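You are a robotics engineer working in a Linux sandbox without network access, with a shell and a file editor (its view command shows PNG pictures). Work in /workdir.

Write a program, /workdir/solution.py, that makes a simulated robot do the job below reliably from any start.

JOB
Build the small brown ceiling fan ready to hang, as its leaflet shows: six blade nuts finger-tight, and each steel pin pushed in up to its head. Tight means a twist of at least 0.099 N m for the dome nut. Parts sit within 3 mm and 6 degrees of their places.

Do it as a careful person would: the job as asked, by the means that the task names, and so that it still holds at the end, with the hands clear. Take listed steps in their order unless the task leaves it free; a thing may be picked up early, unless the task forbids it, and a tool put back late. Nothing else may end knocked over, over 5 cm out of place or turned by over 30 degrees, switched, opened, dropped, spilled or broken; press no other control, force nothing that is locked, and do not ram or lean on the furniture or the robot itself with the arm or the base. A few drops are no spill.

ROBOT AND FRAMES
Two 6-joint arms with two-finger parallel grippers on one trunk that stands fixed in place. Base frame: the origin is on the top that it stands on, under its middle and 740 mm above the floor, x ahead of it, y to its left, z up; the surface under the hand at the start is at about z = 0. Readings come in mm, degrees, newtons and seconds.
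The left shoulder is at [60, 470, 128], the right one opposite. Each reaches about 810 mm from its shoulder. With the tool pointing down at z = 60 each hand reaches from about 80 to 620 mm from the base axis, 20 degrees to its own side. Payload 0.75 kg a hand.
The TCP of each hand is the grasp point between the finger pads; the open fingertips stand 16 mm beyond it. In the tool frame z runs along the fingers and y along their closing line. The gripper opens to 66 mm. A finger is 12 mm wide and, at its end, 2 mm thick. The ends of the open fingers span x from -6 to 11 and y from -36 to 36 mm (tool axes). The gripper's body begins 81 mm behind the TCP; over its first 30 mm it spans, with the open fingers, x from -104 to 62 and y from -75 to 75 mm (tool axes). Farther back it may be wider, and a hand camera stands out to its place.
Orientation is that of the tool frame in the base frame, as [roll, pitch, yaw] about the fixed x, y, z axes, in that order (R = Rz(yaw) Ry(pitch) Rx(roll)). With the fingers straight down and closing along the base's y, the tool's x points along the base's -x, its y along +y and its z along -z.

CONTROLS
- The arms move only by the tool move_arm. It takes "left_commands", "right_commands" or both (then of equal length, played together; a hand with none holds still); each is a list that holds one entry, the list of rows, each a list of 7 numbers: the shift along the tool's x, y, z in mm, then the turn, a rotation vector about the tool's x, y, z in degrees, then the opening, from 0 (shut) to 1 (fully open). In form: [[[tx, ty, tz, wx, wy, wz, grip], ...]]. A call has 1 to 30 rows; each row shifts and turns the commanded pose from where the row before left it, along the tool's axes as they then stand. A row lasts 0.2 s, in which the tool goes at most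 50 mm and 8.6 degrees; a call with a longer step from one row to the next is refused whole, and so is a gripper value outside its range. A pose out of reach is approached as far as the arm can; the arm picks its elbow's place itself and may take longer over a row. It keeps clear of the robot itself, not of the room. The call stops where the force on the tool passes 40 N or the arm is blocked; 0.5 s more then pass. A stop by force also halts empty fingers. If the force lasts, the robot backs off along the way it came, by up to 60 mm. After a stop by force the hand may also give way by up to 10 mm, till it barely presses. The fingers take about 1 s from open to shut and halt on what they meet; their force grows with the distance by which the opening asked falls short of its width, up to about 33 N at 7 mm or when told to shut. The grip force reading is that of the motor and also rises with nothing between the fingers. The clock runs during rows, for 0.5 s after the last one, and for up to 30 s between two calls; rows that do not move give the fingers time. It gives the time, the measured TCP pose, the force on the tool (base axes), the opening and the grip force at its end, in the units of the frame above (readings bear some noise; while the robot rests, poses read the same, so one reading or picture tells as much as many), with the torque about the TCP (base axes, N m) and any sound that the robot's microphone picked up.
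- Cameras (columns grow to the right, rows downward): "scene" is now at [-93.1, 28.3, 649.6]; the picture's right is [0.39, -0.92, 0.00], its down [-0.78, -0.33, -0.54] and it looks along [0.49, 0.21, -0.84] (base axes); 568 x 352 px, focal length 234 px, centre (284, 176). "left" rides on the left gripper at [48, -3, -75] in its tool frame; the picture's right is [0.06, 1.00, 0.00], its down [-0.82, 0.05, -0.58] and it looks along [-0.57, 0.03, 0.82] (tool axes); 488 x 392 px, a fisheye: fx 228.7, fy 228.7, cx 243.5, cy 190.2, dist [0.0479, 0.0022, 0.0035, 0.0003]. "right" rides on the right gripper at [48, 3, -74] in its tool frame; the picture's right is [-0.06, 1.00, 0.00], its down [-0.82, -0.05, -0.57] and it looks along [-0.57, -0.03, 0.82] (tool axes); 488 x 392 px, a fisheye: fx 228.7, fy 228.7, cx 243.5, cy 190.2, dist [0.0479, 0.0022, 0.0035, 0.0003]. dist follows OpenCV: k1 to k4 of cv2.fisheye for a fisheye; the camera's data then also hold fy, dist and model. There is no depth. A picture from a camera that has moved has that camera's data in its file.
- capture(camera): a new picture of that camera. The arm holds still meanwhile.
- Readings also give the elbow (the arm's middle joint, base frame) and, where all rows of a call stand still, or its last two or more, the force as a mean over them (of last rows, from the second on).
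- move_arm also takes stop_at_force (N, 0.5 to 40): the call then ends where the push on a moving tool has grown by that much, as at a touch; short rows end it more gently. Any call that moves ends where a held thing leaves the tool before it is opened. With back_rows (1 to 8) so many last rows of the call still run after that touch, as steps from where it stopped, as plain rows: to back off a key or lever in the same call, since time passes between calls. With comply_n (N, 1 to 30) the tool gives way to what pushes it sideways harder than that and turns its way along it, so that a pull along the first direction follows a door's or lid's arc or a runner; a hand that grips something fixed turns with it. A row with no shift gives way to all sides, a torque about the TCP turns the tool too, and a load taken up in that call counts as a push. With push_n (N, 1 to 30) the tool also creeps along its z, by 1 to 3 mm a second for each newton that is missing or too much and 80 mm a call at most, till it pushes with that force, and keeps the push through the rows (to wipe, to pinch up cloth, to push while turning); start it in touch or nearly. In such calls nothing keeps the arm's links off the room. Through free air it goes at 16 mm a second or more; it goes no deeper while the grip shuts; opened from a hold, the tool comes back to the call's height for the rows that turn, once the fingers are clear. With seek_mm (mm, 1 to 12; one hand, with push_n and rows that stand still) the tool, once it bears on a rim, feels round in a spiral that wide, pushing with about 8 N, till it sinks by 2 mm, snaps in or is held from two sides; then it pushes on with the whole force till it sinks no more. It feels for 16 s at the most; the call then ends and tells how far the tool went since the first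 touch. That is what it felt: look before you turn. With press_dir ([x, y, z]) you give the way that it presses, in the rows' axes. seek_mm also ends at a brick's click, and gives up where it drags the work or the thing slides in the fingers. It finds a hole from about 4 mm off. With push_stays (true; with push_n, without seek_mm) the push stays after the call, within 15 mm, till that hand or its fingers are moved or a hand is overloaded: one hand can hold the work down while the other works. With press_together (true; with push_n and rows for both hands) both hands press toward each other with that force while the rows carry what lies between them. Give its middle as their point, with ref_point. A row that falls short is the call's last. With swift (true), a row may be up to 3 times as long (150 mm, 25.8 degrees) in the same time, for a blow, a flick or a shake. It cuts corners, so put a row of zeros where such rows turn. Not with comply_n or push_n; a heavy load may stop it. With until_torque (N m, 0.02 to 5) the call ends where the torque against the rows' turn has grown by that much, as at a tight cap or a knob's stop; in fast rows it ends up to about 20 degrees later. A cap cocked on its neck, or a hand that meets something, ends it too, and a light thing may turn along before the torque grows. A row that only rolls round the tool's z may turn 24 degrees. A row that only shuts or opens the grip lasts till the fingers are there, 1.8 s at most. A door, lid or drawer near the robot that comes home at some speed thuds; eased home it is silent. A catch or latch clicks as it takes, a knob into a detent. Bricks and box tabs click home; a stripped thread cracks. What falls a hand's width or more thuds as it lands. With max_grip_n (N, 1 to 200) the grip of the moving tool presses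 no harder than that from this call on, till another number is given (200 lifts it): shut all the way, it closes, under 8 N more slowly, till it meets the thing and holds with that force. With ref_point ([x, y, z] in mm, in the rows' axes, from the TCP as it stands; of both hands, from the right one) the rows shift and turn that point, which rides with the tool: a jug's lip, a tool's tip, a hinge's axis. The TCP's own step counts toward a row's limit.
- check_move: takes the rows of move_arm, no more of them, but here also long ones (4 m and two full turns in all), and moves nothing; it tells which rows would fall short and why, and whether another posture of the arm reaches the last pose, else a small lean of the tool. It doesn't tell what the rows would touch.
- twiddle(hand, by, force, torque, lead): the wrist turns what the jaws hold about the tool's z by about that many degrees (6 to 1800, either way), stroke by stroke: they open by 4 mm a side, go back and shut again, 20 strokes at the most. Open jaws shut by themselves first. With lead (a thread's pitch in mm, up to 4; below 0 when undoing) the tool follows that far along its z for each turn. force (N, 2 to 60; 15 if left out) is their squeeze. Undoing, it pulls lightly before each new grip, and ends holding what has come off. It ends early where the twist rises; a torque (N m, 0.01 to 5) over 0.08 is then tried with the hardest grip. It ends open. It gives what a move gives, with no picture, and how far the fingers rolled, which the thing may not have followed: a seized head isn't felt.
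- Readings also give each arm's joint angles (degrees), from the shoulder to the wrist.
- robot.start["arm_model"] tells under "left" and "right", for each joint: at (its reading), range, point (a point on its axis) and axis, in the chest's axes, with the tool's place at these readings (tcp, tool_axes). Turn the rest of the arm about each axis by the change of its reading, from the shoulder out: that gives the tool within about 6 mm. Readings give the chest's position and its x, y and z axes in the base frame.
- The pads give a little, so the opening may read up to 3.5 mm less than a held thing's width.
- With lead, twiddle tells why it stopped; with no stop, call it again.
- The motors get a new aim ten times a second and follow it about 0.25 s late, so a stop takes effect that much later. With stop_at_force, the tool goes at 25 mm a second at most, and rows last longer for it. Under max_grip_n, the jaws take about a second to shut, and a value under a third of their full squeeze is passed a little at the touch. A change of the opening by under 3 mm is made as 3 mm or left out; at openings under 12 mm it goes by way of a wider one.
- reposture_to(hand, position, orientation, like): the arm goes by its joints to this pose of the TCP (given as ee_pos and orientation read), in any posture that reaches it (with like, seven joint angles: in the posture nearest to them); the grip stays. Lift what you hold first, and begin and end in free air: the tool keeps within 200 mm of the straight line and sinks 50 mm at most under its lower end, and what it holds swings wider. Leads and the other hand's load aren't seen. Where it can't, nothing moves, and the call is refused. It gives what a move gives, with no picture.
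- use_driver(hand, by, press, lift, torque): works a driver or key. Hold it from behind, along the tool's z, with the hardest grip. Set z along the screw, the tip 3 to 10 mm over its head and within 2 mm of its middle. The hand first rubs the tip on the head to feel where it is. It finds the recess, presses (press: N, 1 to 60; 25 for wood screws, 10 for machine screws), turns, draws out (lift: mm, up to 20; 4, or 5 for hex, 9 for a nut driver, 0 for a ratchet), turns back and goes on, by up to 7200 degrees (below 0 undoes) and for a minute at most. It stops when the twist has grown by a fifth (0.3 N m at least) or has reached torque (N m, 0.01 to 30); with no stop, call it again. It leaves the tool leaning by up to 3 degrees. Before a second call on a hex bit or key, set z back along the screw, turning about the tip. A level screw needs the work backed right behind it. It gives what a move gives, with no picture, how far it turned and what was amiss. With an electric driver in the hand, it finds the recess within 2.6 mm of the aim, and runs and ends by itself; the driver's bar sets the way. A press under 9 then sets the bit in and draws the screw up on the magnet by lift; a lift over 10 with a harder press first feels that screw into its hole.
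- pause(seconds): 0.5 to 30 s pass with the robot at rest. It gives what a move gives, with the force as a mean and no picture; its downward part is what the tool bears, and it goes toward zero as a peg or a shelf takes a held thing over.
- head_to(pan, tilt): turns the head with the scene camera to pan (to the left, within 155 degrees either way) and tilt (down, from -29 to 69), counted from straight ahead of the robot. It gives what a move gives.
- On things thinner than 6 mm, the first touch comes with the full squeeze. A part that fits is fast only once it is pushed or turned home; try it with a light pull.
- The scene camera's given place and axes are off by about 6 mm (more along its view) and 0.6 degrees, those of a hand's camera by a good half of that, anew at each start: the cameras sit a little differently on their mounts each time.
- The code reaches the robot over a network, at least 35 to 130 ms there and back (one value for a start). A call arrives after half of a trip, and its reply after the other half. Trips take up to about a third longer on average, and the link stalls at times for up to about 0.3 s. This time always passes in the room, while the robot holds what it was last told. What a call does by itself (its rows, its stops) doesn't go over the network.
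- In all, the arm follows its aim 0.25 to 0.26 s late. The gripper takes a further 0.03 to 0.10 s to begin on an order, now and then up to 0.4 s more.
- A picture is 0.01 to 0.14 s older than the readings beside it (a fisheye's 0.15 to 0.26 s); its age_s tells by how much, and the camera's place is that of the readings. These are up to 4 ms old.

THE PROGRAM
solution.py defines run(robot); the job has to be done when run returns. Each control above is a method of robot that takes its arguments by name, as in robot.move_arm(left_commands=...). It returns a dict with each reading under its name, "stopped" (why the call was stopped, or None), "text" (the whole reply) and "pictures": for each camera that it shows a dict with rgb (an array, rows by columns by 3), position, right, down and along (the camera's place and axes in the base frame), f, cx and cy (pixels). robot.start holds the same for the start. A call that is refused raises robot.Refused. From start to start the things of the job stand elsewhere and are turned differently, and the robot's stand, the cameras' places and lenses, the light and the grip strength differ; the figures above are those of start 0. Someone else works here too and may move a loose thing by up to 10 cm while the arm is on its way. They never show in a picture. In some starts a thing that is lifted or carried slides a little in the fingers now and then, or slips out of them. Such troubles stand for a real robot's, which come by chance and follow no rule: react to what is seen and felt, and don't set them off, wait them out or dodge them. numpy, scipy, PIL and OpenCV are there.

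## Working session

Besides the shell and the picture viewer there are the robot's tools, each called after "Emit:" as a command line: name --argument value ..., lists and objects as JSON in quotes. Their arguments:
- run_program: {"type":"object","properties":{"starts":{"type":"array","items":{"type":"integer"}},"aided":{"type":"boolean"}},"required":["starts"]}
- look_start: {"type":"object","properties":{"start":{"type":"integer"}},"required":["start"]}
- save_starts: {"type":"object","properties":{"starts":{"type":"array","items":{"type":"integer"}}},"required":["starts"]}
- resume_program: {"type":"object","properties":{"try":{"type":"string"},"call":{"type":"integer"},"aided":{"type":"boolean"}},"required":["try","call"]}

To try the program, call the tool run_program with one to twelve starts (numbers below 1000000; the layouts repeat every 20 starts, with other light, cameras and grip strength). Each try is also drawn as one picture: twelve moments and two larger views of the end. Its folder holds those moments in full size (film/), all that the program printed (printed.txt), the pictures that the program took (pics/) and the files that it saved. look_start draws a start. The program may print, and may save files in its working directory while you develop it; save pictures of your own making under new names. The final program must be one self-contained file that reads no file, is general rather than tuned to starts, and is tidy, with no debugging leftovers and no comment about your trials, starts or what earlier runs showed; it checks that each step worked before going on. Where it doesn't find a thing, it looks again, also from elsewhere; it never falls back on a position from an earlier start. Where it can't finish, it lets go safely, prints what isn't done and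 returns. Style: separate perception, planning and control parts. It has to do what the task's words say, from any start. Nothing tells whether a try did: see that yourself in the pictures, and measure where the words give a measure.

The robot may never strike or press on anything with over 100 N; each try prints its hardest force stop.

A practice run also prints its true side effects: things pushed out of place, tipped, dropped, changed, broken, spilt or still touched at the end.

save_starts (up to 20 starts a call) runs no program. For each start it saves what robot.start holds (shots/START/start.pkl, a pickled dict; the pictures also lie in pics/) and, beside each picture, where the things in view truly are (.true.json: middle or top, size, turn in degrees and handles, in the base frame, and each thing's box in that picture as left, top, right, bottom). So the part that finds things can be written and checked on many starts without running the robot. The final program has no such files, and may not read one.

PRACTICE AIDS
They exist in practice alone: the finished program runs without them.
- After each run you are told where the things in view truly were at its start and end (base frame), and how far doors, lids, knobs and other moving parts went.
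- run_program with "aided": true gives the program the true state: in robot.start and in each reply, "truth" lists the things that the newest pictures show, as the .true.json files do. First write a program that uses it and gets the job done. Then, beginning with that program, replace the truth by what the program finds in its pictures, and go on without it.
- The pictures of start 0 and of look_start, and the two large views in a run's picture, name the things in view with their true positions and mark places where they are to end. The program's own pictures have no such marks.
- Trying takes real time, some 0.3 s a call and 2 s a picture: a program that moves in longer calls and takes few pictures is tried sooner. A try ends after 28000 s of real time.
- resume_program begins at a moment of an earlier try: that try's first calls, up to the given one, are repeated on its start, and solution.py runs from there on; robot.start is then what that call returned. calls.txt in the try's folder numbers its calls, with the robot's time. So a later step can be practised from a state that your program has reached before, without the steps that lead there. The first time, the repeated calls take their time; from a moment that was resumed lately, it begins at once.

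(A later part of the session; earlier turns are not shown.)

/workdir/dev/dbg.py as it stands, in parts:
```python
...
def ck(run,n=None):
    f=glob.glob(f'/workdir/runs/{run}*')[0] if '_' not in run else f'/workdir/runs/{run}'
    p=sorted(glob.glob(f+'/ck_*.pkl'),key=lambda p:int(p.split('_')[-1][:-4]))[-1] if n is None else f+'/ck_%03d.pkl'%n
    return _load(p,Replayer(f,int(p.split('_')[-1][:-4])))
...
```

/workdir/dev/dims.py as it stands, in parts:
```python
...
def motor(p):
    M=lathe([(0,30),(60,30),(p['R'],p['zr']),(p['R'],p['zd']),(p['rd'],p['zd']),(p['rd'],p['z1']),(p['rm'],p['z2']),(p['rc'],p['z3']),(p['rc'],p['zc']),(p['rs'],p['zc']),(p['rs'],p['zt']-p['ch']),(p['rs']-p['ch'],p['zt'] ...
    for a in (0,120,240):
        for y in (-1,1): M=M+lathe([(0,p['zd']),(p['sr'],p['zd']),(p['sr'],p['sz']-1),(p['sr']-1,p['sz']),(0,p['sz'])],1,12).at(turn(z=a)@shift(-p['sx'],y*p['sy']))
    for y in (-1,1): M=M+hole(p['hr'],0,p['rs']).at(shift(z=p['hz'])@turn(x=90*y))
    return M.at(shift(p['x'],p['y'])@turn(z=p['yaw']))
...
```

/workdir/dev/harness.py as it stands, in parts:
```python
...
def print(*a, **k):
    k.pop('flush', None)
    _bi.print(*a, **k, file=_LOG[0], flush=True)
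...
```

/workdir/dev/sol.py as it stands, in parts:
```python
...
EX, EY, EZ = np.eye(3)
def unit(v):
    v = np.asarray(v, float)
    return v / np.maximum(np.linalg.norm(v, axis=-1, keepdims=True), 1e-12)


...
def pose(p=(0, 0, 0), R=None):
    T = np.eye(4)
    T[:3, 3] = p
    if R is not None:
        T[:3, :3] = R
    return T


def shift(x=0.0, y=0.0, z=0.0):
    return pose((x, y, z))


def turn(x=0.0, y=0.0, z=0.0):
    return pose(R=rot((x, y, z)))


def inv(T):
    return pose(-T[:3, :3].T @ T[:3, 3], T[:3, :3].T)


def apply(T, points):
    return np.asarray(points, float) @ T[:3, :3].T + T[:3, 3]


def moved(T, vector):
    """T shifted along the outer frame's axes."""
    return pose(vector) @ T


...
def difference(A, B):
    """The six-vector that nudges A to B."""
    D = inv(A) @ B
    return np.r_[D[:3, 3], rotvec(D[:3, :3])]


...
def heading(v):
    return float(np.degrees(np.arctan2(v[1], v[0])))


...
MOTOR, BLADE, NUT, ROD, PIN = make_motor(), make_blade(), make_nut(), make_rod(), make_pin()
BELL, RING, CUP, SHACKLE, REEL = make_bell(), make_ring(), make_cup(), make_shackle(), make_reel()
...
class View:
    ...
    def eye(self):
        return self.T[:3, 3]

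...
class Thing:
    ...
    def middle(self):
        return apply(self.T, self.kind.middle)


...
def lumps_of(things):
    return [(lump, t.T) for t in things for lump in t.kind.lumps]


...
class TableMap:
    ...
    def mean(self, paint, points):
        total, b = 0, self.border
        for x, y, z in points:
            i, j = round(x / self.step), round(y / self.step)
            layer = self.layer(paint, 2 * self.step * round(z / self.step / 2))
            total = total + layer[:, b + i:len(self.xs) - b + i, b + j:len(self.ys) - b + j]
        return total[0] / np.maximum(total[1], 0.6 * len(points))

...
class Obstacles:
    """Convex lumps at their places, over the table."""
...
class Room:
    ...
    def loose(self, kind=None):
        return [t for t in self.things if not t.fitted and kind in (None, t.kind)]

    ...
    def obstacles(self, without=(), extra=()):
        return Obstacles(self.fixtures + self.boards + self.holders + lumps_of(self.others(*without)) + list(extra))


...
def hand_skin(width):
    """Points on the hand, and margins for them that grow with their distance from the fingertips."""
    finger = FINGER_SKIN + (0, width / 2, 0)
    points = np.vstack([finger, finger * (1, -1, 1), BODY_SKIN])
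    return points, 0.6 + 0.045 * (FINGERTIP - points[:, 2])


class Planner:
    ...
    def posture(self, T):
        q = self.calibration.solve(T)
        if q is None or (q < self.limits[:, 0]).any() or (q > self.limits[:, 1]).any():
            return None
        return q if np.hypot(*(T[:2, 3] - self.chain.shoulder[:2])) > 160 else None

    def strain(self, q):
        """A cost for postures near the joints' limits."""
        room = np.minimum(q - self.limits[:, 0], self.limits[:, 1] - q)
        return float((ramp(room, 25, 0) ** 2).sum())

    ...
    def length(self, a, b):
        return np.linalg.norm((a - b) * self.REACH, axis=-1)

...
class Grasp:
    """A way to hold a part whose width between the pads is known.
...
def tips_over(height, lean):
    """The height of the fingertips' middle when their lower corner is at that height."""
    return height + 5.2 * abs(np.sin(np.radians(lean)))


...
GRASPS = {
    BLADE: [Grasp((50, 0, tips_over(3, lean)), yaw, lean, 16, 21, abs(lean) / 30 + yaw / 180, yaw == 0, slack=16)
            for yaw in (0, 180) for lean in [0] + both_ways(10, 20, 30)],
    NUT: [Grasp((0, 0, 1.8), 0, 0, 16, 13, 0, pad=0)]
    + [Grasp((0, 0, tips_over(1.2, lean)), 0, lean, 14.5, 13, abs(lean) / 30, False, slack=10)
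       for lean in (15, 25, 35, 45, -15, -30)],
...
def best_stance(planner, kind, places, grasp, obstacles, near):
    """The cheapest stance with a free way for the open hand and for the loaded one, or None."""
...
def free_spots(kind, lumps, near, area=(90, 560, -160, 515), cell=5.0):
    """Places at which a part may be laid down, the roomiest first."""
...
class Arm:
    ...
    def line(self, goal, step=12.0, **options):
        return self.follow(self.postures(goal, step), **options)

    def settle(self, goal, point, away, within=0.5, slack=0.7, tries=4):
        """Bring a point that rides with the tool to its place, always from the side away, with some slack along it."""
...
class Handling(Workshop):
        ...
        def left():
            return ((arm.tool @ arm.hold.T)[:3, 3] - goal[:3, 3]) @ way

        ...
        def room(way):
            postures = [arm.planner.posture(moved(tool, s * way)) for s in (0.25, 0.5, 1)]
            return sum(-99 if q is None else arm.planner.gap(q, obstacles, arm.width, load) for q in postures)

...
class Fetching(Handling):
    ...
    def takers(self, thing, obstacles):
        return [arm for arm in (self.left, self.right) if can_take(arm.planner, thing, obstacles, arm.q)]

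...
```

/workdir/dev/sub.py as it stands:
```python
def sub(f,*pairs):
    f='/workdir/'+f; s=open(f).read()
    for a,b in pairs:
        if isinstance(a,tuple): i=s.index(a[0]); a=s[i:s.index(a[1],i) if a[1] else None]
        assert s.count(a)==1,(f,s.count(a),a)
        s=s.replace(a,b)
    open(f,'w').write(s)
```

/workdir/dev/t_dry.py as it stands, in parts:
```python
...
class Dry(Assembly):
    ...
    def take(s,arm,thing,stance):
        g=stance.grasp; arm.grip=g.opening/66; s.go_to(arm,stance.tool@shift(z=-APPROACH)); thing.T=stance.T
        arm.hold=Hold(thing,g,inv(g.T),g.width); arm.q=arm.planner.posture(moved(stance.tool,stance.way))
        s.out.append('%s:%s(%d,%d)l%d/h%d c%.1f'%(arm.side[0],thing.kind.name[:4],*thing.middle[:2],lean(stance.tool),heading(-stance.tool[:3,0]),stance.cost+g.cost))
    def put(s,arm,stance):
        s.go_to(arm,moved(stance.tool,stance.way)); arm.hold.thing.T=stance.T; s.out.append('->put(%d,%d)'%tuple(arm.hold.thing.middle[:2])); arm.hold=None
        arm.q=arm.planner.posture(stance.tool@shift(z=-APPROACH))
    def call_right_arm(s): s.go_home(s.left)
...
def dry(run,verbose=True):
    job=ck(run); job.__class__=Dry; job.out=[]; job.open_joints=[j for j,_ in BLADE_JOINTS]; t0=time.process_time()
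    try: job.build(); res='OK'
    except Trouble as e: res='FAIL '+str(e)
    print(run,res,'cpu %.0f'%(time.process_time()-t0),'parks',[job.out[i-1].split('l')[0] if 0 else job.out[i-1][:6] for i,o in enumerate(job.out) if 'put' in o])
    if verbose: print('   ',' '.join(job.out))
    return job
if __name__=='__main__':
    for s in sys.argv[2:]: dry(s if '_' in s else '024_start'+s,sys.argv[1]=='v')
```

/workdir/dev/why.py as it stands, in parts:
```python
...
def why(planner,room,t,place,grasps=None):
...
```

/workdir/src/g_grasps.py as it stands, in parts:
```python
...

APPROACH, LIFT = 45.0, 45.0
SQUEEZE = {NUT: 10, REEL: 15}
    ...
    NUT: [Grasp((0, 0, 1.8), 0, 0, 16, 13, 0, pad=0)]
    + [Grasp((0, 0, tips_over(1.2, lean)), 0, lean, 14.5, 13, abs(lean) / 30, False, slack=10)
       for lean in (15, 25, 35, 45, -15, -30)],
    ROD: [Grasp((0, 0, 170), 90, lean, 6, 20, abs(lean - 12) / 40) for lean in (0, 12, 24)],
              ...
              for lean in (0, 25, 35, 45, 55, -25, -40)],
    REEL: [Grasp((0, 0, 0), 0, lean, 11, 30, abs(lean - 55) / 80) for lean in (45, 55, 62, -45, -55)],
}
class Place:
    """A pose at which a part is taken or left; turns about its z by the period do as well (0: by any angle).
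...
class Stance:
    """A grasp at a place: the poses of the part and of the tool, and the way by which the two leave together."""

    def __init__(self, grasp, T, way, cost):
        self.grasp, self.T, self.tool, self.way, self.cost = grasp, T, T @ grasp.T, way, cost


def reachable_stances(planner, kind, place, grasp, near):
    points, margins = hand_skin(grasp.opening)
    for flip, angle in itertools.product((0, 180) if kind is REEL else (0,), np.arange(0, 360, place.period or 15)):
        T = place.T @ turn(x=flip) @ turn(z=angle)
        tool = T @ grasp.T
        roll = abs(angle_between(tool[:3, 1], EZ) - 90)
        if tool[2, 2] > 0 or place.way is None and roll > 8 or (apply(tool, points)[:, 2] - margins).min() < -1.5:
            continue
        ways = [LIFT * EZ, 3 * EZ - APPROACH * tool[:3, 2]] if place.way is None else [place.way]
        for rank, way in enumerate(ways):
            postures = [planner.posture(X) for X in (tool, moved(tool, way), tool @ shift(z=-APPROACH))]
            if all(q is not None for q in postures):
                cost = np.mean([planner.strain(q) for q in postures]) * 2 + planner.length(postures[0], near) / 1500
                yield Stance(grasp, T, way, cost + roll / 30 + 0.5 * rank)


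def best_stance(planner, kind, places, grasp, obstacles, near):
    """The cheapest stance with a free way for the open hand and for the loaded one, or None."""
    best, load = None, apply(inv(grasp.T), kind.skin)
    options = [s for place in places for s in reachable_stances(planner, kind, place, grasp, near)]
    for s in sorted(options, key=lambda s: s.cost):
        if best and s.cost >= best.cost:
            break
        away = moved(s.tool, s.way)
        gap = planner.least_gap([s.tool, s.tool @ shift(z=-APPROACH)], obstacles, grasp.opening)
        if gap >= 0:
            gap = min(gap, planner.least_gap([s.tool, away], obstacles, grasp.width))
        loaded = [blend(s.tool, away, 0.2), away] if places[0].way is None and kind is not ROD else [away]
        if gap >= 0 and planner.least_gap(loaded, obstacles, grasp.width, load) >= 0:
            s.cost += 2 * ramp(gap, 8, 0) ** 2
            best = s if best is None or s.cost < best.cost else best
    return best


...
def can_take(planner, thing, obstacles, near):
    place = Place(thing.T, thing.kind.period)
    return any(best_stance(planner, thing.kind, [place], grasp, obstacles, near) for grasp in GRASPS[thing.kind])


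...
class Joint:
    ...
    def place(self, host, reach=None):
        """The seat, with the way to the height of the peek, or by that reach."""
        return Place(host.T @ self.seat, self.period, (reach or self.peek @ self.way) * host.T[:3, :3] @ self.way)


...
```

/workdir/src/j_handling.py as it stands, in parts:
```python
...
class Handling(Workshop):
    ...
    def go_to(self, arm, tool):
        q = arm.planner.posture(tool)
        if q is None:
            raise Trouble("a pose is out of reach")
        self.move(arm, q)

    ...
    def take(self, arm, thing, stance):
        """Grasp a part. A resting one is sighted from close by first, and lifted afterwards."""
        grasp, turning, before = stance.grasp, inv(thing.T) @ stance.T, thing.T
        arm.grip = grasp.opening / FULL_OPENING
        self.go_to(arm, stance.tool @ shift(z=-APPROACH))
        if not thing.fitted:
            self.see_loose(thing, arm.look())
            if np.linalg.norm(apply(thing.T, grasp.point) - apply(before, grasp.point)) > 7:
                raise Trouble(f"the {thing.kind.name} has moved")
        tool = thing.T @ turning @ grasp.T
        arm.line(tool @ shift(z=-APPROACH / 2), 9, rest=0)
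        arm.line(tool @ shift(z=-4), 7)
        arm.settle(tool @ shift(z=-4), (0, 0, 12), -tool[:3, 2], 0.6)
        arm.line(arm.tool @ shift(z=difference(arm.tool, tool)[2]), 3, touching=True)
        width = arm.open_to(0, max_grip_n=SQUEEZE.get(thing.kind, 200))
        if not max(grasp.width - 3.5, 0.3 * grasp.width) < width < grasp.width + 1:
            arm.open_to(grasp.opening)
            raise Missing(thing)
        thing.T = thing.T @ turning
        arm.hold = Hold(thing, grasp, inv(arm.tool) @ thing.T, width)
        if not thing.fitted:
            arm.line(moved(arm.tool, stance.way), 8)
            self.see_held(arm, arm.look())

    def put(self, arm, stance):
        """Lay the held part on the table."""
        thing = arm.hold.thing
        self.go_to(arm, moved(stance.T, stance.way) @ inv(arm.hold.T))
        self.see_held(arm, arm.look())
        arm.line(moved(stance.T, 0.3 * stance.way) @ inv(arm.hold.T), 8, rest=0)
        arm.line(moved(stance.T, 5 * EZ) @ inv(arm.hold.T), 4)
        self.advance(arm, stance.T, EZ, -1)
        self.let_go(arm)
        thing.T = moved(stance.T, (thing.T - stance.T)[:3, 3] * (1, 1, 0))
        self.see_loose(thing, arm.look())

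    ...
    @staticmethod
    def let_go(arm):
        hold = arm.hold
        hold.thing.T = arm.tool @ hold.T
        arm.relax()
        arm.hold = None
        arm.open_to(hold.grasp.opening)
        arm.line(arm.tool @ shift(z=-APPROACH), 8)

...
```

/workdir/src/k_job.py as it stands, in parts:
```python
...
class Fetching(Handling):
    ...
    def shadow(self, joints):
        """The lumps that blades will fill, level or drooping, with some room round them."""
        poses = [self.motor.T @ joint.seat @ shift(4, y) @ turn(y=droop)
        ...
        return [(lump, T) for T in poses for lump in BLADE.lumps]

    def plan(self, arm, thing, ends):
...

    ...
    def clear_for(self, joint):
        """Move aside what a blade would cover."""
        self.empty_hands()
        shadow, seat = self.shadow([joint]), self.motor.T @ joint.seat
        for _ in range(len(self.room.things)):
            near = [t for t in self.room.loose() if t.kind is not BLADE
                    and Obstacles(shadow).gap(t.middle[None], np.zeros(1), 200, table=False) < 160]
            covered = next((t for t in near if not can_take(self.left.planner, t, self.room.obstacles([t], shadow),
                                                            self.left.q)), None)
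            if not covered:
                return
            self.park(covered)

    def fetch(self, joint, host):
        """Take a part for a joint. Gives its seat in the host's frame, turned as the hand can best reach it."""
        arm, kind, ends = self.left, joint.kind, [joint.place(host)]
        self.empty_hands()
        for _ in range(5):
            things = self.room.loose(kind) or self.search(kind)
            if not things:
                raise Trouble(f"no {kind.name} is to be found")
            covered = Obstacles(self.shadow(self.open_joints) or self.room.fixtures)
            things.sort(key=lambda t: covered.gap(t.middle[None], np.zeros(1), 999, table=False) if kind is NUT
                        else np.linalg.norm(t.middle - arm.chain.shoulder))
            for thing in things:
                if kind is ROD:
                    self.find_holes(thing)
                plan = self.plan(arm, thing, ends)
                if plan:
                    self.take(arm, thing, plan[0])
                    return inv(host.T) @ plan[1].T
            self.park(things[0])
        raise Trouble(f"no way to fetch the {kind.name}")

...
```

```bash
cd /workdir && export OPENBLAS_NUM_THREADS=1 && cat > /tmp/a.py <<'E'
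exec(open('/workdir/dev/dbg.py').read())
import builtins; print=builtins.print
job=ck('024_start0'); room=job.room; job.motor.T=shift(335,150)
boards=[(l,shift(-5)) for l,_ in room.boards]
ob=Obstacles(room.fixtures+boards+lumps_of([job.motor]))
for arm in (job.left,job.right): arm.calibration.x[:6]=0; arm.calibration.base=np.eye(4)
for r,a in ((84,-44),(90,-25),(90,-39),(92,-35),(94,-40),(85,-1),(84,-35),(84,-25),(84,-15),(90,-18),(102,-20)):
  for depth,slack in ((14.5,7),(16,5)):
    P=job.motor.T@turn(z=a)@shift(r); out=[]
    for arm in (job.left,job.right):
        res=[]
        for off in range(-60,61,5):
            for lean in (15,20,25,30,35,40,45,50,55,-20,-25,-30,-35,-40,-45,-50):
                g=Grasp((0,0,tips_over(1.2,lean)),180+off+(180 if lean<0 else 0),lean,depth,14,0,False,slack=slack)
                tool=P@g.T; q=arm.planner.posture(tool)
                if q is None: continue
                pts,m=hand_skin(g.opening)
                if (apply(tool,pts)[:,2]-m).min()<-1.5: continue
                gap=arm.planner.gap(q,ob,g.opening,table=False)
                if gap<0: continue
                back=0
                for d in (15,30,45):
                    q2=arm.planner.posture(tool@shift(z=-d))
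                    if q2 is None or arm.planner.gap(q2,ob,g.opening,table=False)<0: break
                    back=d
                res.append((back,round(gap,1),off,lean))
        res.sort(reverse=True); out.append('%s n%d %s'%(arm.side[0],len(res),[tuple(map(float,x)) for x in res[:3]]))
    print(r,a,depth,' | '.join(out))
E
python /tmp/a.py
```

```text
84 -44 14.5 l n0 [] | r n10 [(45.0, 1.8, -20.0, 55.0), (45.0, 1.6, -20.0, 50.0), (45.0, 1.3, -20.0, 45.0)]
84 -44 16 l n0 [] | r n21 [(45.0, 3.2, -20.0, 55.0), (45.0, 2.9, -20.0, 50.0), (45.0, 2.6, -20.0, 45.0)]
90 -25 14.5 l n2 [(15.0, 0.5, 0.0, 25.0), (0.0, 1.1, 15.0, 30.0)] | r n1 [(45.0, 3.1, -50.0, 55.0)]
90 -25 16 l n4 [(15.0, 0.9, 0.0, 25.0), (15.0, 0.0, 5.0, 25.0), (0.0, 2.0, 15.0, 30.0)] | r n2 [(45.0, 2.9, -50.0, 55.0), (45.0, 0.4, -55.0, 55.0)]
90 -39 14.5 l n0 [] | r n24 [(45.0, 6.5, -25.0, 55.0), (45.0, 6.3, -25.0, 50.0), (45.0, 5.6, -30.0, 55.0)]
90 -39 16 l n1 [(15.0, 0.2, 0.0, -20.0)] | r n27 [(45.0, 8.0, -25.0, 55.0), (45.0, 7.6, -25.0, 50.0), (45.0, 7.1, -30.0, 55.0)]
92 -35 14.5 l n3 [(15.0, 1.2, 0.0, -20.0), (0.0, 1.4, 5.0, 25.0), (0.0, 0.7, 20.0, -25.0)] | r n18 [(45.0, 7.1, -35.0, 55.0), (45.0, 6.9, -35.0, 50.0), (45.0, 6.4, -40.0, 55.0)]
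92 -35 16 l n5 [(15.0, 1.5, 0.0, -20.0), (15.0, 0.7, 5.0, -20.0), (15.0, 0.4, -5.0, -20.0)] | r n19 [(45.0, 8.7, -35.0, 55.0), (45.0, 8.4, -35.0, 50.0), (45.0, 8.0, -40.0, 55.0)]
94 -40 14.5 l n5 [(15.0, 2.0, 5.0, -20.0), (15.0, 0.6, 10.0, -20.0), (0.0, 3.5, 0.0, -20.0)] | r n33 [(45.0, 10.6, -25.0, 55.0), (45.0, 10.3, -25.0, 50.0), (45.0, 10.1, -25.0, 45.0)]
94 -40 16 l n5 [(15.0, 1.0, 10.0, -20.0), (0.0, 3.8, 0.0, -20.0), (0.0, 2.5, -5.0, -20.0)] | r n36 [(45.0, 12.0, -25.0, 55.0), (45.0, 11.7, -25.0, 50.0), (45.0, 11.4, -25.0, 45.0)]
85 -1 14.5 l n10 [(45.0, 4.3, 5.0, 35.0), (45.0, 3.1, 10.0, 35.0), (45.0, 1.5, 15.0, 35.0)] | r n0 []
85 -1 16 l n13 [(45.0, 3.8, 5.0, 35.0), (45.0, 3.0, 10.0, 35.0), (45.0, 2.3, 15.0, 35.0)] | r n0 []
84 -35 14.5 l n0 [] | r n0 []
84 -35 16 l n0 [] | r n2 [(45.0, 0.7, -35.0, 55.0), (45.0, 0.4, -35.0, 50.0)]
84 -25 14.5 l n0 [] | r n0 []
84 -25 16 l n1 [(15.0, 0.2, 0.0, -25.0)] | r n0 []
84 -15 14.5 l n3 [(15.0, 0.3, 15.0, 35.0), (0.0, 2.2, 10.0, 35.0), (0.0, 0.2, 25.0, 40.0)] | r n0 []
84 -15 16 l n4 [(15.0, 1.3, 15.0, 35.0), (15.0, 0.2, 0.0, 30.0), (0.0, 3.0, 10.0, 35.0)] | r n0 []
90 -18 14.5 l n7 [(30.0, 0.8, 0.0, 25.0), (15.0, 3.1, 10.0, 30.0), (15.0, 1.3, 15.0, 30.0)] | r n0 []
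90 -18 16 l n10 [(45.0, 0.2, 0.0, -20.0), (30.0, 1.2, 0.0, 25.0), (15.0, 2.9, 10.0, 30.0)] | r n0 []
102 -20 14.5 l n25 [(45.0, 5.0, 5.0, 20.0), (45.0, 3.4, 10.0, 20.0), (45.0, 1.9, 40.0, 35.0)] | r n3 [(45.0, 4.0, -60.0, 55.0), (45.0, 0.8, -60.0, 50.0), (45.0, 0.1, -60.0, -45.0)]
102 -20 16 l n28 [(45.0, 5.3, 5.0, 20.0), (45.0, 3.9, 10.0, 20.0), (45.0, 2.5, 25.0, 25.0)] | r n3 [(45.0, 5.5, -60.0, 55.0), (45.0, 1.6, -60.0, 50.0), (45.0, 1.5, -60.0, -45.0)]
```

```bash
cd /workdir && export OPENBLAS_NUM_THREADS=1 && python - <<'E'
exec(open('dev/sub.py').read())
sub('src/g_grasps.py',
("""    + [Grasp((0, 0, tips_over(1.2, lean)), 0, lean, 14.5, 13, abs(lean) / 30, False, slack=10)
       for lean in (15, 25, 35, 45, -15, -30)],""",
"""    + [Grasp((0, 0, tips_over(1.2, lean)), 0, lean, 14.5, 14.2, 0.3 + abs(lean) / 100, False, slack=7)
       for lean in (10, 20, 25, 30, 35, 42, 49, 55, -20, -35)],"""),
("""    for flip, angle in itertools.product((0, 180) if kind is REEL else (0,), np.arange(0, 360, place.period or 15)):
""","""    step = 5 if kind is NUT and not grasp.mounts else place.period or 15
    for flip, angle in itertools.product((0, 180) if kind is REEL else (0,), np.arange(0, 360, step)):
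"""))
sub('src/k_job.py',
("""        shadow, seat = self.shadow([joint]), self.motor.T @ joint.seat
        for _ in range(len(self.room.things)):
            near = [t for t in self.room.loose() if t.kind is not BLADE
                    and Obstacles(shadow).gap(t.middle[None], np.zeros(1), 200, table=False) < 160]
            covered = next((t for t in near if not can_take(self.left.planner, t, self.room.obstacles([t], shadow),
                                                            self.left.q)), None)
""","""        room, shadow = self.room, self.shadow([joint])
        for _ in range(len(room.things)):
            near = [t for t in room.loose() if t.kind is not BLADE
                    and Obstacles(shadow).gap(t.middle[None], np.zeros(1), 200, table=False) < 140]
            later = room.obstacles(room.loose(), shadow)
            covered = next((t for t in near if not can_take(self.left.planner, t, later, self.left.q)), None)
"""))
E
sed -i "s/dry(s if '_' in s else '024_start'+s/dry(s if '_' in s else ('025' if int(s)>9 or s=='4' else '024')+'_start'+s/" dev/t_dry.py
(python dev/t_dry.py v 0 > /tmp/o0 2>&1 & python dev/t_dry.py v 1 > /tmp/o1 2>&1; wait; cat /tmp/o0 /tmp/o1)
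```

```text
024_start0 FAIL no way to fetch the nut cpu 22 parks ['r:nut(', 'l:nut(', 'l:nut(', 'l:nut(', 'l:nut(', 'l:nut(']
    r:nut(412,92)l49/h98 c2.3 ->put(490,120) l:blad(317,-1)l0/h0 c0.4 ->l0/h-179 q[-63   5 111  -1  66 119]
    l:nut(473,298)l0/h-60 c0.3 ->put(300,0) l:nut(514,50)l19/h-48 c0.8 ->put(230,40) l:nut(502,232)l9/h47 c0.7 ->put(160,20) l:nut(479,198)l0/h-157 c0.5 ->put(160,-60) l:nut(398,210)l42/h-136 c2.7 ->put(480,210)
024_start1 FAIL no way to fetch the nut cpu 25 parks ['r:nut(', 'l:nut(', 'l:nut(', 'l:nut(', 'l:nut(', 'l:nut(']
    r:nut(402,86)l48/h102 c2.6 ->put(170,30) l:blad(356,-18)l0/h0 c0.5 ->l0/h178 q[-65   6 110   3  66 115]
    l:nut(460,267)l0/h-153 c0.2 ->put(290,-10) l:nut(478,230)l0/h-171 c0.2 ->put(220,-20) l:nut(416,192)l24/h-148 c1.5 ->put(150,250) l:nut(434,158)l25/h-161 c1.0 ->put(160,-50) l:nut(464,124)l0/h171 c0.2 ->put(470,190)
```

```bash
cd /workdir && export OPENBLAS_NUM_THREADS=1 && python - <<'E'
exec(open('dev/sub.py').read())
sub('src/g_grasps.py',
("""        \"\"\"The seat, with the way to the height of the peek, or by that reach.\"\"\"
        return Place(host.T @ self.seat, self.period, (reach or self.peek @ self.way) * host.T[:3, :3] @ self.way)
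""","""        \"\"\"Where the part is carried to, with the way to the height of the peek, or by that reach.\"\"\"
        short = self.depth - 4 if self.kind is NUT else 0
        return Place(host.T @ moved(self.seat, short * self.way), self.period,
                     (reach or self.peek @ self.way - short) * host.T[:3, :3] @ self.way)
"""))
sub('src/k_job.py',
("return inv(host.T) @ plan[1].T\n","return joint.seat @ pose(R=(inv(ends[0].T) @ plan[1].T)[:3, :3])\n"))
E
(python dev/t_dry.py v 0 > /tmp/o0 2>&1 & python dev/t_dry.py v 1 > /tmp/o1 2>&1; wait; cat /tmp/o0 /tmp/o1)
```

```text
024_start0 FAIL no way to move the reel aside cpu 15 parks ['r:nut(', 'r:blad']
    r:nut(412,92)l49/h98 c2.3 ->put(490,120) l:blad(317,-1)l0/h0 c0.4 ->l0/h-179 q[-63   5 111  -1  66 119]
    l:nut(473,298)l0/h-60 c0.3 ; l:nut(502,232)l0/h-177 c0.5 ; r:blad(351,-111)l0/h2 c0.4 ->put(230,-10) l:blad(230,-10)l0/h0 c0.5 ->l0/h-59 q[-51  42  51  -1  88  11]
    l:nut(479,198)l0/h-157 c0.3 ; l:nut(490,120)l0/h-165 c0.3 ;
024_start1 FAIL no way to move the reel aside cpu 15 parks ['r:nut(', 'r:blad']
    r:nut(402,86)l48/h102 c2.6 ->put(170,30) l:blad(356,-18)l0/h0 c0.5 ->l0/h178 q[-65   6 110   3  66 115]
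    l:nut(460,267)l0/h-153 c0.2 ; l:nut(478,230)l0/h-171 c0.2 ; r:blad(332,-119)l0/h0 c0.4 ->put(230,-20) l:blad(230,-20)l0/h0 c0.4 ->l0/h-61 q[-53  43  50   3  88   7]
    l:nut(464,124)l0/h171 c0.4 ; l:nut(170,30)l0/h-170 c0.2 ;
```

```bash
cd /workdir && export OPENBLAS_NUM_THREADS=1 && cat > /tmp/a.py <<'E'
import sys; sys.argv=['x','q']
exec(open('/workdir/dev/t_dry.py').read())
job=dry('024_start0',False); room=job.room
t=room.loose(REEL)[0]
why(job.left.planner,room,t,Place(t.T,0))
print(job.takers(t,room.obstacles([t])))
future = job.shadow(job.open_joints)
lumps = room.fixtures + room.boards + room.holders + lumps_of(room.things) + future
sp=list(itertools.islice(free_spots(REEL,lumps,t.T[:3,3]),5)); print([s.T[:3,3] for s in sp])
why(job.left.planner,room,t,sp[0])
E
python /tmp/a.py
```

```text
024_start0 FAIL no way to move the reel aside cpu 15 parks ['r:nut(', 'r:blad']
reel (0, 0, 0) lean 45 ['h90: motor -11.1|motor -11.5|holder -0.5,motor -11.9|motor -10.4']
reel (0, 0, 0) lean 55 ['h90: motor -9.9|ok|holder -0.5,motor -10.8|ok']
reel (0, 0, 0) lean 62 ['h90: motor -10.1|ok|holder -0.5,motor -5.6|ok']
reel (0, 0, 0) lean 45 ['h90: ok|motor -0.1|holder -0.5|ok']
reel (0, 0, 0) lean 55 ['h90: ok|ok|holder -0.5|ok']
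[<__main__.Arm object at 0x7f06ae855400>]
[array([220. ,  40. ,   9.5]), array([310. , -10. ,   9.5]), array([270. ,   0. ,   9.5]), array([180. ,  40. ,   9.5]), array([230. ,   0. ,   9.5])]
reel (0, 0, 0) lean 45 ['h0: fix -0.7,fix -7.6|fix -34.1|fix -7.6,blade -0.6|fix -7.6', 'h45: ok|fix -1.7|ok|ok', 'h90: unreach|unreach|unreach|unreach', 'h135: unreach|unreach|unreach|unreach', 'h180: motor -9.5|motor -7.4,blade -2.0|motor -9.2|motor -0.4', 'h-135: motor -28.7,blade -10.5,nut -5.4|motor -14.2,blade -11.6,nut -6.0|motor -24.2,blade -11.0,nut -7.0|motor -3.9,blade -6.8,nut -4.4', 'h-90: motor -9.3,blade -14.2,nut -5.2|motor -7.4,blade -9.1,nut -8.4|motor -9.2,blade -13.5,nut -2.9|blade -9.6', 'h-45: blade -10.4|blade -9.5|blade -8.8|blade -4.1']
reel (0, 0, 0) lean 55 ['h0: fix -28.4,fix -27.7,blade -5.8|fix -15.3,fix -49.5,blade -3.1|fix -23.9,fix -27.7,blade -1.9|fix -27.7', 'h45: ok|fix -21.6|ok|ok', 'h90: unreach|unreach|unreach|unreach', 'h135: unreach|unreach|unreach|unreach', 'h180: motor -17.2,blade -1.9,blade -7.2,nut -5.5|motor -14.2,blade -5.8,nut -3.8|motor -12.7,blade -4.4,nut -3.0|motor -5.0', 'h-135: motor -51.1,blade -12.0,nut -3.8|motor -28.0,blade -11.7,blade -7.8,nut -8.4,nut -6.7,nut -1.1|motor -51.1,blade -10.5,nut -4.9|motor -12.6,blade -3.7,nut -8.5', 'h-90: motor -17.2,blade -10.6,nut -9.1|motor -13.0,blade -9.9,nut -1.5,nut -8.9|motor -12.7,blade -11.0,nut -8.7|motor -5.0,blade -11.2,nut -1.0', 'h-45: blade -10.4|blade -9.0|blade -10.7|blade -5.1']
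reel (0, 0, 0) lean 62 ['h0: table -4.8', 'h45: table -4.8', 'h90: table -4.8', 'h135: table -4.8', 'h180: table -4.8', 'h-135: table -4.8', 'h-90: table -4.8', 'h-45: table -4.8']
reel (0, 0, 0) lean 45 ['h180: motor -10.7,blade -0.2,blade -5.5|motor -8.4,blade -10.6|motor -11.1,blade -3.9|motor -3.2,blade -14.0', 'h-135: motor -37.3,blade -10.9,nut -6.9|motor -27.1,blade -8.9,nut -7.0|motor -36.7,blade -12.8,nut -10.2|motor -17.8', 'h-90: motor -10.7,blade -10.7,nut -6.8|motor -8.4,blade -8.7,nut -8.0|motor -9.1,blade -11.6,nut -6.2|blade -6.5', 'h-45: blade -10.5|blade -9.2|blade -10.8|blade -6.9', 'h-0: fix -21.4,fix -12.3,blade -4.9|fix -43.8,fix -37.8|fix -21.4,fix -12.3,blade -2.2|fix -21.4,fix -12.3', 'h45: ok|fix -5.6|ok|ok', 'h90: unreach|unreach|unreach|unreach', 'h135: unreach|unreach|unreach|unreach']
reel (0, 0, 0) lean 55 ['h180: table -23.8', 'h-135: table -23.8', 'h-90: table -23.8', 'h-45: table -23.8', 'h-0: table -23.8', 'h45: table -23.8', 'h90: table -23.8', 'h135: table -23.8']
```

```bash
cd /workdir && export OPENBLAS_NUM_THREADS=1 && cat >> dev/why.py <<'E'
def topview(room,extra=(),pts=(),out='/workdir/view/a.png',s=1.2):
    im=np.full((int(640*s),int(1000*s),3),255,np.uint8)
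    def px(p): p=np.array(p,float); return np.rint(np.stack([(560-p[...,1])*s,(620-p[...,0])*s],-1)).astype(np.int32)
    for L,col in ((room.fixtures+room.boards+room.holders,(150,150,150)),(extra,(255,180,180)),(lumps_of(room.things),(30,60,150))):
        for l,T in L: cv2.polylines(im,[cv2.convexHull(px(apply(T,l.corners)))],True,col,1)
    for p,col in pts: cv2.circle(im,tuple(map(int,px(p))),4,col,-1)
    cv2.imwrite(out,im)
E
cat > /tmp/a.py <<'E'
import sys; sys.argv=['x','q']
exec(open('/workdir/dev/t_dry.py').read())
job=dry('024_start0',False); room=job.room
t=room.loose(REEL)[0]
future = job.shadow(job.open_joints)
lumps = room.fixtures + room.boards + room.holders + lumps_of(room.things) + future
later=room.obstacles([t],future); pts=[]
for k,spot in enumerate(free_spots(REEL,lumps,t.T[:3,3])):
    a=any(best_stance(job.left.planner, REEL, [spot], g, later, job.left.q) for g in GRASPS[REEL] if g.cost<0.4)
    b=bool(job.plan(job.left,t,[spot]))
    pts.append((spot.T[:3,3],(0,200,0) if a and b else (0,200,200) if a else (255,0,0) if b else (0,0,255)))
    print(k,spot.T[:2,3],a,b,end='; ')
topview(room,future,pts)
for g in GRASPS[REEL]:
    s=best_stance(job.left.planner,REEL,[Place(t.T,0)],g,room.obstacles([t]),job.left.q); print(g.cost,s and (s.cost,lean(s.tool),heading(s.tool[:3,2]),s.way))
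E
python /tmp/a.py
```

```text
024_start0 FAIL no way to move the reel aside cpu 15 parks ['r:nut(', 'r:blad']
0 [220.  40.] False False; 1 [310. -10.] True False; 2 [270.   0.] True False; 3 [180.  40.] False False; 4 [230.   0.] True False; 5 [320. -50.] True False; 6 [280. -40.] True False; 7 [190.   0.] True False; 8 [240. -40.] True False; 9 [340. -80.] True False; 10 [300. -80.] True False; 11 [260. -70.] True False; 12 [200. -40.] True False; 13 [220. -70.] True False; 14 [170. -60.] True False; 15 [160. -20.] True False; 16 [490. 150.] False False; 17 [480. 200.] False False; 18 [190. -90.] True False; 19 [150. 250.] False False; 20 [490. 110.] False False; 21 [150.  20.] True False; 22 [ 370. -100.] True False; 23 [320. 290.] True False; 24 [500. 230.] False False; 25 [ 240. -100.] True False; 26 [150. -90.] True False; 27 [300. 370.] False False; 28 [190. 240.] False False; 29 [150.  60.] True False; 30 [230. 230.] False False; 31 [260.  40.] True False; 32 [140. 290.] False False; 33 [330. 390.] False False; 34 [290. 270.] False False; 35 [460.  90.] False False; 36 [330.  20.] True False; 37 [ 320. -110.] True False; 38 [500. 270.] False False; 39 [350. -30.] True False; 40 [ 280. -110.] True False; 41 [200.  70.] True False; 42 [260. 250.] False False; 43 [190. 400.] False False; 44 [140. 340.] False False; 45 [240.  70.] True False; 46 [450. 220.] False False; 47 [350. 450.] False False; 48 [510. 180.] False False; 49 [310. 330.] False False; 50 [370. -60.] True False; 51 [450. 470.] True False; 52 [490. 470.] True False; 53 [460. 170.] False False; 54 [160. 370.] False False; 55 [350. 270.] False False; 56 [ 400. -120.] True False; 57 [460. 130.] False False; 58 [510.  10.] False False; 59 [510. 310.] False False; 60 [130. -40.] True False; 61 [520. 130.]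 False False; 62 [ 210. -120.] True False; 63 [ 170. -120.] True False; 64 [520.  90.] False False; 65 [270. 390.] False False; 66 [ 130. -120.] True False; 67 [330. 480.] False False; 68 [130. 220.] False False; 69 [300.  40.] True False; 70 [480.  60.] False False; 71 [190. 440.] False False; 72 [200. 480.] False False; 73 [120.  80.] True False; 74 [120.  40.] True False; 75 [360.  40.] True False; 76 [120.   0.] True False; 77 [ 520. -130.] False False; 78 [ 350. -130.] True False; 79 [170.  90.] True False; 80 [520. -30.] False False; 81 [400. -80.] True False; 0.125 None
0.0 None
0.0875 None
1.25 None
1.375 (np.float64(1.6302985253707958), 34.99999999999998, 90.10164841879096, array([ 0.,  0., 45.]))
```

View /workdir/view/a.png

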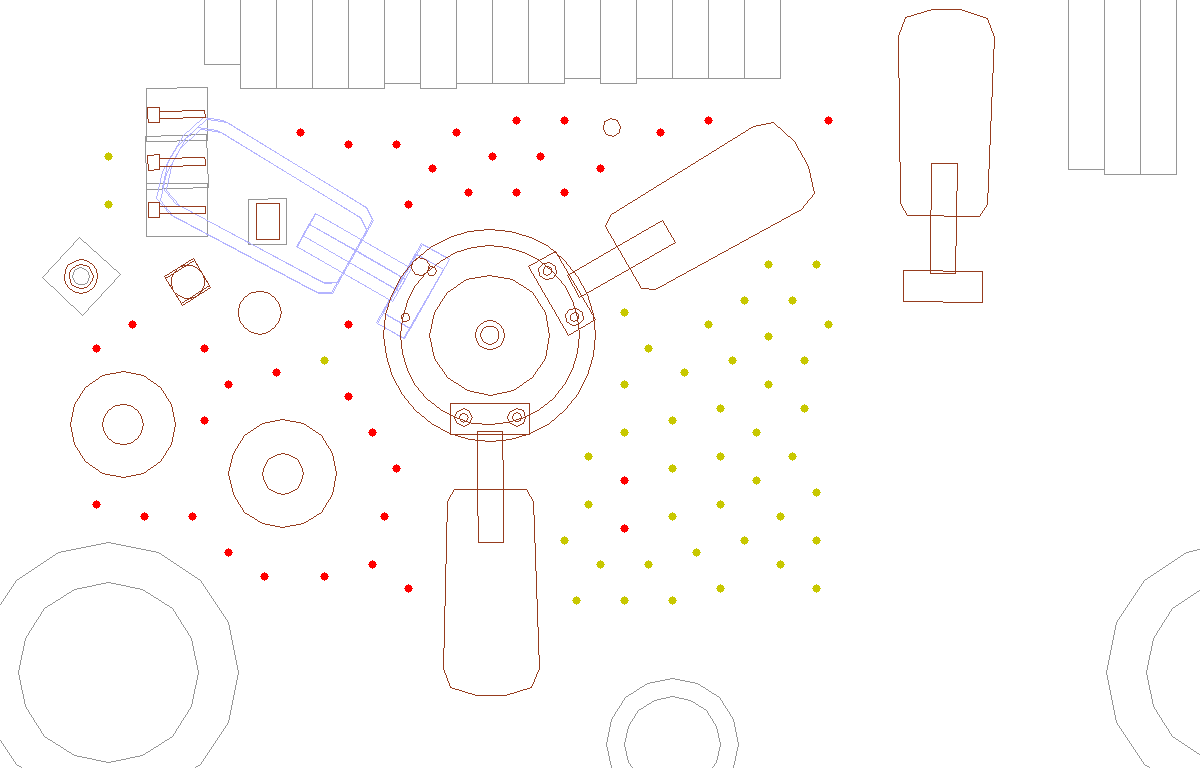

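```bash
cd /workdir && export OPENBLAS_NUM_THREADS=1 && cat > /tmp/a.py <<'E'
import sys; sys.argv=['x','q']
exec(open('/workdir/dev/t_dry.py').read())
for s in (0,1,3,9):
    job=ck('024_start%d'%s); room=job.room
    t=room.loose(REEL)[0]; print(s,t.T[:3,3],t.T[:3,2])
    why(job.left.planner,room,t,Place(t.T@turn(x=180 if t.T[1,2]<0 else 0),0))
    for t in room.loose(PIN): print(t.T[:3,3]); why(job.left.planner,room,t,Place(t.T,0))
E
python /tmp/a.py
```

```text
0 [435.56 337.29  23.  ] [ 0. -1.  0.]
reel (0, 0, 0) lean 45 ['h-90: rod -42.2,shackle -12.6|rod -26.9,shackle -1.6|holder -0.5,rod -42.5,shackle -13.2|rod -16.6']
reel (0, 0, 0) lean 55 ['h-90: rod -26.7,shackle -7.8|rod -16.3|holder -0.5,rod -26.9,shackle -3.3|rod -6.8']
reel (0, 0, 0) lean 62 ['h-90: rod -8.6,shackle -2.0|rod -5.1|holder -0.5,rod -8.7|ok']
reel (0, 0, 0) lean 45 ['h-90: rod -40.5,shackle -12.8|rod -21.6|holder -0.5,rod -40.8,shackle -10.0|rod -15.7']
reel (0, 0, 0) lean 55 ['h-90: rod -22.0,shackle -4.7|rod -15.3|holder -0.5,rod -22.1,shackle -0.2|rod -3.0']
[485.05 427.52  14.3 ]
pin (1.5, 0, -5) lean 120 ['h-89: rod -7.5|ok|rod -3.8|ok']
pin (1.5, 0, -5) lean 126 ['h-89: rod -1.0|ok|rod -1.3|ok']
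pin (1.5, 0, -5) lean 133 ['h-89: ok|ok|ok|ok']
[445.26 427.17  14.3 ]
pin (1.5, 0, -5) lean 120 ['h-90: rod -15.0|rod -12.8|rod -15.2|rod -12.3']
pin (1.5, 0, -5) lean 126 ['h-90: rod -12.7|rod -11.9|rod -12.3|rod -12.3']
pin (1.5, 0, -5) lean 133 ['h-90: rod -11.9|rod -9.2|rod -10.6|rod -10.6']
[524.9  427.59  14.3 ]
pin (1.5, 0, -5) lean 120 ['h-90: ok|ok|ok|ok']
pin (1.5, 0, -5) lean 126 ['h-90: rod -1.7|ok|rod -0.9|ok']
pin (1.5, 0, -5) lean 133 ['h-90: ok|ok|ok|ok']
1 [432.41 327.1   23.  ] [-0.02 -1.    0.  ]
reel (0, 0, 0) lean 45 ['h-91: rod -41.0,shackle -3.4|rod -26.8|holder -0.5,rod -41.3,shackle -0.3|rod -15.5']
reel (0, 0, 0) lean 55 ['h-91: rod -26.5|rod -15.3|holder -0.5,rod -26.7|rod -6.0']
reel (0, 0, 0) lean 62 ['h-91: rod -9.5|rod -5.1|holder -0.5,rod -9.6|ok']
reel (0, 0, 0) lean 45 ['h-91: rod -40.0,shackle -3.9|rod -21.6|holder -0.5,rod -40.2,shackle -3.9|rod -14.5']
reel (0, 0, 0) lean 55 ['h-91: rod -21.6,shackle -3.2|rod -13.9|holder -0.5,rod -21.7|rod -2.2']
[443.64 416.2   14.3 ]
pin (1.5, 0, -5) lean 120 ['h-91: rod -14.5,shackle -3.7|rod -12.4|rod -14.7|rod -12.7']
pin (1.5, 0, -5) lean 126 ['h-91: rod -12.7,shackle -3.6|rod -11.5|rod -12.7|rod -12.7']
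pin (1.5, 0, -5) lean 133 ['h-91: rod -11.5,shackle -1.2|rod -8.8|rod -11.0|rod -11.0']
[483.74 415.82  14.3 ]
pin (1.5, 0, -5) lean 120 ['h-90: rod -7.4|ok|rod -3.6|ok']
pin (1.5, 0, -5) lean 126 ['h-90: ok|ok|rod -0.1|ok']
pin (1.5, 0, -5) lean 133 ['h-90: ok|ok|ok|ok']
[523.93 415.02  14.3 ]
pin (1.5, 0, -5) lean 120 ['h-90: ok|ok|ok|ok']
pin (1.5, 0, -5) lean 126 ['h-90: rod -1.0|ok|rod -0.3|ok']
pin (1.5, 0, -5) lean 133 ['h-90: ok|ok|ok|ok']
3 [431.03 332.74  23.  ] [-0. -1.  0.]
reel (0, 0, 0) lean 45 ['h-90: rod -42.2,shackle -7.7|rod -26.6|holder -0.5,rod -42.6,shackle -5.8|rod -17.5']
reel (0, 0, 0) lean 55 ['h-90: rod -27.2|rod -17.0|holder -0.5,rod -27.4|rod -7.3']
reel (0, 0, 0) lean 62 ['h-90: rod -10.1|rod -5.1|holder -0.5,rod -10.2|ok']
reel (0, 0, 0) lean 45 ['h-90: rod -41.0,shackle -4.4|rod -21.4|holder -0.5,rod -41.3,shackle -1.5|rod -16.0']
reel (0, 0, 0) lean 55 ['h-90: rod -22.2|rod -15.3|holder -0.5,rod -22.3|rod -3.3']
[441.69 421.83  14.3 ]
pin (1.5, 0, -5) lean 120 ['h-90: rod -14.9|rod -12.7|rod -15.1|rod -12.6']
pin (1.5, 0, -5) lean 126 ['h-90: rod -12.7|rod -12.1|rod -12.6|rod -12.6']
pin (1.5, 0, -5) lean 133 ['h-90: rod -11.9|rod -9.3|rod -10.9|rod -10.9']
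[520.92 421.38  14.3 ]
pin (1.5, 0, -5) lean 120 ['h-88: ok|ok|ok|ok']
pin (1.5, 0, -5) lean 126 ['h-88: rod -2.0|ok|ok|ok']
pin (1.5, 0, -5) lean 133 ['h-88: ok|ok|ok|ok']
[481.08 421.58  14.3 ]
pin (1.5, 0, -5) lean 120 ['h-88: rod -6.6|ok|rod -2.9|ok']
pin (1.5, 0, -5) lean 126 ['h-88: rod -1.8|ok|rod -2.2|ok']
pin (1.5, 0, -5) lean 133 ['h-88: rod -0.1|ok|rod -0.5|ok']
9 [431.69 336.76  23.  ] [ 0.01 -1.    0.  ]
reel (0, 0, 0) lean 45 ['h-90: rod -42.1|rod -26.5|holder -0.5,rod -42.4|rod -17.1']
reel (0, 0, 0) lean 55 ['h-90: rod -27.1|rod -17.2|holder -0.5,rod -27.3|rod -7.4']
reel (0, 0, 0) lean 62 ['h-90: rod -9.8|rod -5.1|holder -0.5,rod -10.0|ok']
reel (0, 0, 0) lean 45 ['h-90: rod -40.9|rod -21.3|holder -0.5,rod -41.2|rod -16.1']
reel (0, 0, 0) lean 55 ['h-90: rod -21.9|rod -15.3|holder -0.5,rod -22.1|rod -3.2']
[441.66 426.6   14.3 ]
pin (1.5, 0, -5) lean 120 ['h-89: rod -15.4|rod -13.2|rod -15.6|rod -12.1']
pin (1.5, 0, -5) lean 126 ['h-89: rod -13.2|rod -12.5|rod -12.1|rod -12.1']
pin (1.5, 0, -5) lean 133 ['h-89: rod -12.5|rod -9.9|rod -10.7|rod -10.7']
[481.62 427.1   14.3 ]
pin (1.5, 0, -5) lean 120 ['h-87: rod -6.5|ok|rod -2.8|ok']
pin (1.5, 0, -5) lean 126 ['h-87: rod -1.6|ok|rod -2.0|ok']
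pin (1.5, 0, -5) lean 133 ['h-87: ok|ok|ok|ok']
[521.14 426.62  14.3 ]
pin (1.5, 0, -5) lean 120 ['h-89: ok|ok|ok|ok']
pin (1.5, 0, -5) lean 126 ['h-89: rod -0.9|ok|ok|ok']
pin (1.5, 0, -5) lean 133 ['h-89: ok|ok|ok|ok']
```

```bash
cd /workdir && export OPENBLAS_NUM_THREADS=1 && python - <<'E'
exec(open('dev/sub.py').read())
sub('src/g_grasps.py',
("(45, 55, 62, -45, -55)]","(45, 55, 65, -46, -60)]"),
('''    """A grasp at a place: the poses of the part and of the tool, and the way by which the two leave together."""

    def __init__(self, grasp, T, way, cost):
        self.grasp, self.T, self.tool, self.way, self.cost = grasp, T, T @ grasp.T, way, cost
''','''    """A grasp at a place: the poses of part and tool, the way out for the two, and the way back for the hand alone."""

    def __init__(self, grasp, T, way, back, cost):
        self.grasp, self.T, self.tool, self.way, self.back, self.cost = grasp, T, T @ grasp.T, way, back, cost
'''),
('''        ways = [LIFT * EZ, 3 * EZ - APPROACH * tool[:3, 2]] if place.way is None else [place.way]
        for rank, way in enumerate(ways):
            postures = [planner.posture(X) for X in (tool, moved(tool, way), tool @ shift(z=-APPROACH))]
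            if all(q is not None for q in postures):
                cost = np.mean([planner.strain(q) for q in postures]) * 2 + planner.length(postures[0], near) / 1500
                yield Stance(grasp, T, way, cost + roll / 30 + 0.5 * rank)
''','''        up, rear = APPROACH * EZ, -APPROACH * tool[:3, 2]
        ways = [(up, rear), (up, up), (3 * EZ + rear, rear)] if place.way is None else [(place.way, rear)]
        for rank, (way, back) in enumerate(ways[:1 if tool[2, 2] < -0.999 else 3]):
            postures = [planner.posture(moved(tool, step)) for step in (0 * way, way, back)]
            if all(q is not None for q in postures):
                cost = np.mean([planner.strain(q) for q in postures]) * 2 + planner.length(postures[0], near) / 1500
                yield Stance(grasp, T, way, back, cost + roll / 30 + 0.3 * rank)
'''),
("[s.tool, s.tool @ shift(z=-APPROACH)]","[s.tool, moved(s.tool, s.back)]"),
("APPROACH, LIFT = 45.0, 45.0","APPROACH = 45.0"))
sub('src/j_handling.py',
("self.go_to(arm, stance.tool @ shift(z=-APPROACH))","self.go_to(arm, moved(stance.tool, stance.back))"),
('''        tool = thing.T @ turning @ grasp.T
        arm.line(tool @ shift(z=-APPROACH / 2), 9, rest=0)
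        arm.line(tool @ shift(z=-4), 7)
        arm.settle(tool @ shift(z=-4), (0, 0, 12), -tool[:3, 2], 0.6)
        arm.line(arm.tool @ shift(z=difference(arm.tool, tool)[2]), 3, touching=True)
''','''        tool, back = thing.T @ turning @ grasp.T, unit(stance.back)
        arm.line(moved(tool, stance.back / 2), 9, rest=0)
        arm.line(moved(tool, 4 * back), 7)
        arm.settle(moved(tool, 4 * back), (0, 0, 12), back, 0.6)
        arm.line(moved(arm.tool, back * ((tool - arm.tool)[:3, 3] @ back)), 3, touching=True)
'''),
('''        self.let_go(arm)
        thing.T = moved(stance.T''','''        self.let_go(arm, stance.back)
        thing.T = moved(stance.T'''),
("def let_go(arm):","def let_go(arm, back=None):"),
("        arm.line(arm.tool @ shift(z=-APPROACH), 8)","        arm.line(arm.tool @ shift(z=-APPROACH) if back is None else moved(arm.tool, back), 8)"))
E
sed -i 's/LIFT\*EZ/APPROACH*EZ/' dev/why.py
sed -i 's/s.go_to(arm,stance.tool@shift(z=-APPROACH))/s.go_to(arm,moved(stance.tool,stance.back))/; s/arm.q=arm.planner.posture(stance.tool@shift(z=-APPROACH))/arm.q=arm.planner.posture(moved(stance.tool,stance.back))/' dev/t_dry.py
(python dev/t_dry.py v 0 > /tmp/o0 2>&1 & python dev/t_dry.py v 1 > /tmp/o1 2>&1; wait; cat /tmp/o0 /tmp/o1)
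```

```text
024_start0 FAIL no way to move the pin aside cpu 15 parks ['r:nut(', 'r:blad', 'l:reel']
    r:nut(412,92)l49/h98 c2.4 ->put(490,120) l:blad(317,-1)l0/h0 c0.4 ->l0/h-179 q[-63   5 111  -1  66 119]
    l:nut(473,298)l0/h-60 c0.3 ; l:nut(502,232)l0/h-177 c0.5 ; r:blad(351,-111)l0/h2 c0.4 ->put(230,-10) l:blad(230,-10)l0/h0 c0.5 ->l0/h-59 q[-51  42  51  -1  88  11]
    l:nut(479,198)l0/h-157 c0.3 ; l:nut(490,120)l0/h-165 c0.3 ; l:reel(435,337)l43/h90 c3.3 ->put(220,40)
024_start1 FAIL no way to move the pin aside cpu 15 parks ['r:nut(', 'r:blad', 'l:reel']
    r:nut(402,86)l48/h102 c2.7 ->put(170,30) l:blad(356,-18)l0/h0 c0.5 ->l0/h178 q[-65   6 110   3  66 115]
    l:nut(460,267)l0/h-153 c0.2 ; l:nut(478,230)l0/h-171 c0.2 ; r:blad(332,-119)l0/h0 c0.4 ->put(230,-20) l:blad(230,-20)l0/h0 c0.4 ->l0/h-61 q[-53  43  50   3  88   7]
    l:nut(464,124)l0/h171 c0.4 ; l:nut(170,30)l0/h-170 c0.2 ; l:reel(432,327)l43/h88 c3.3 ->put(280,-10)
```

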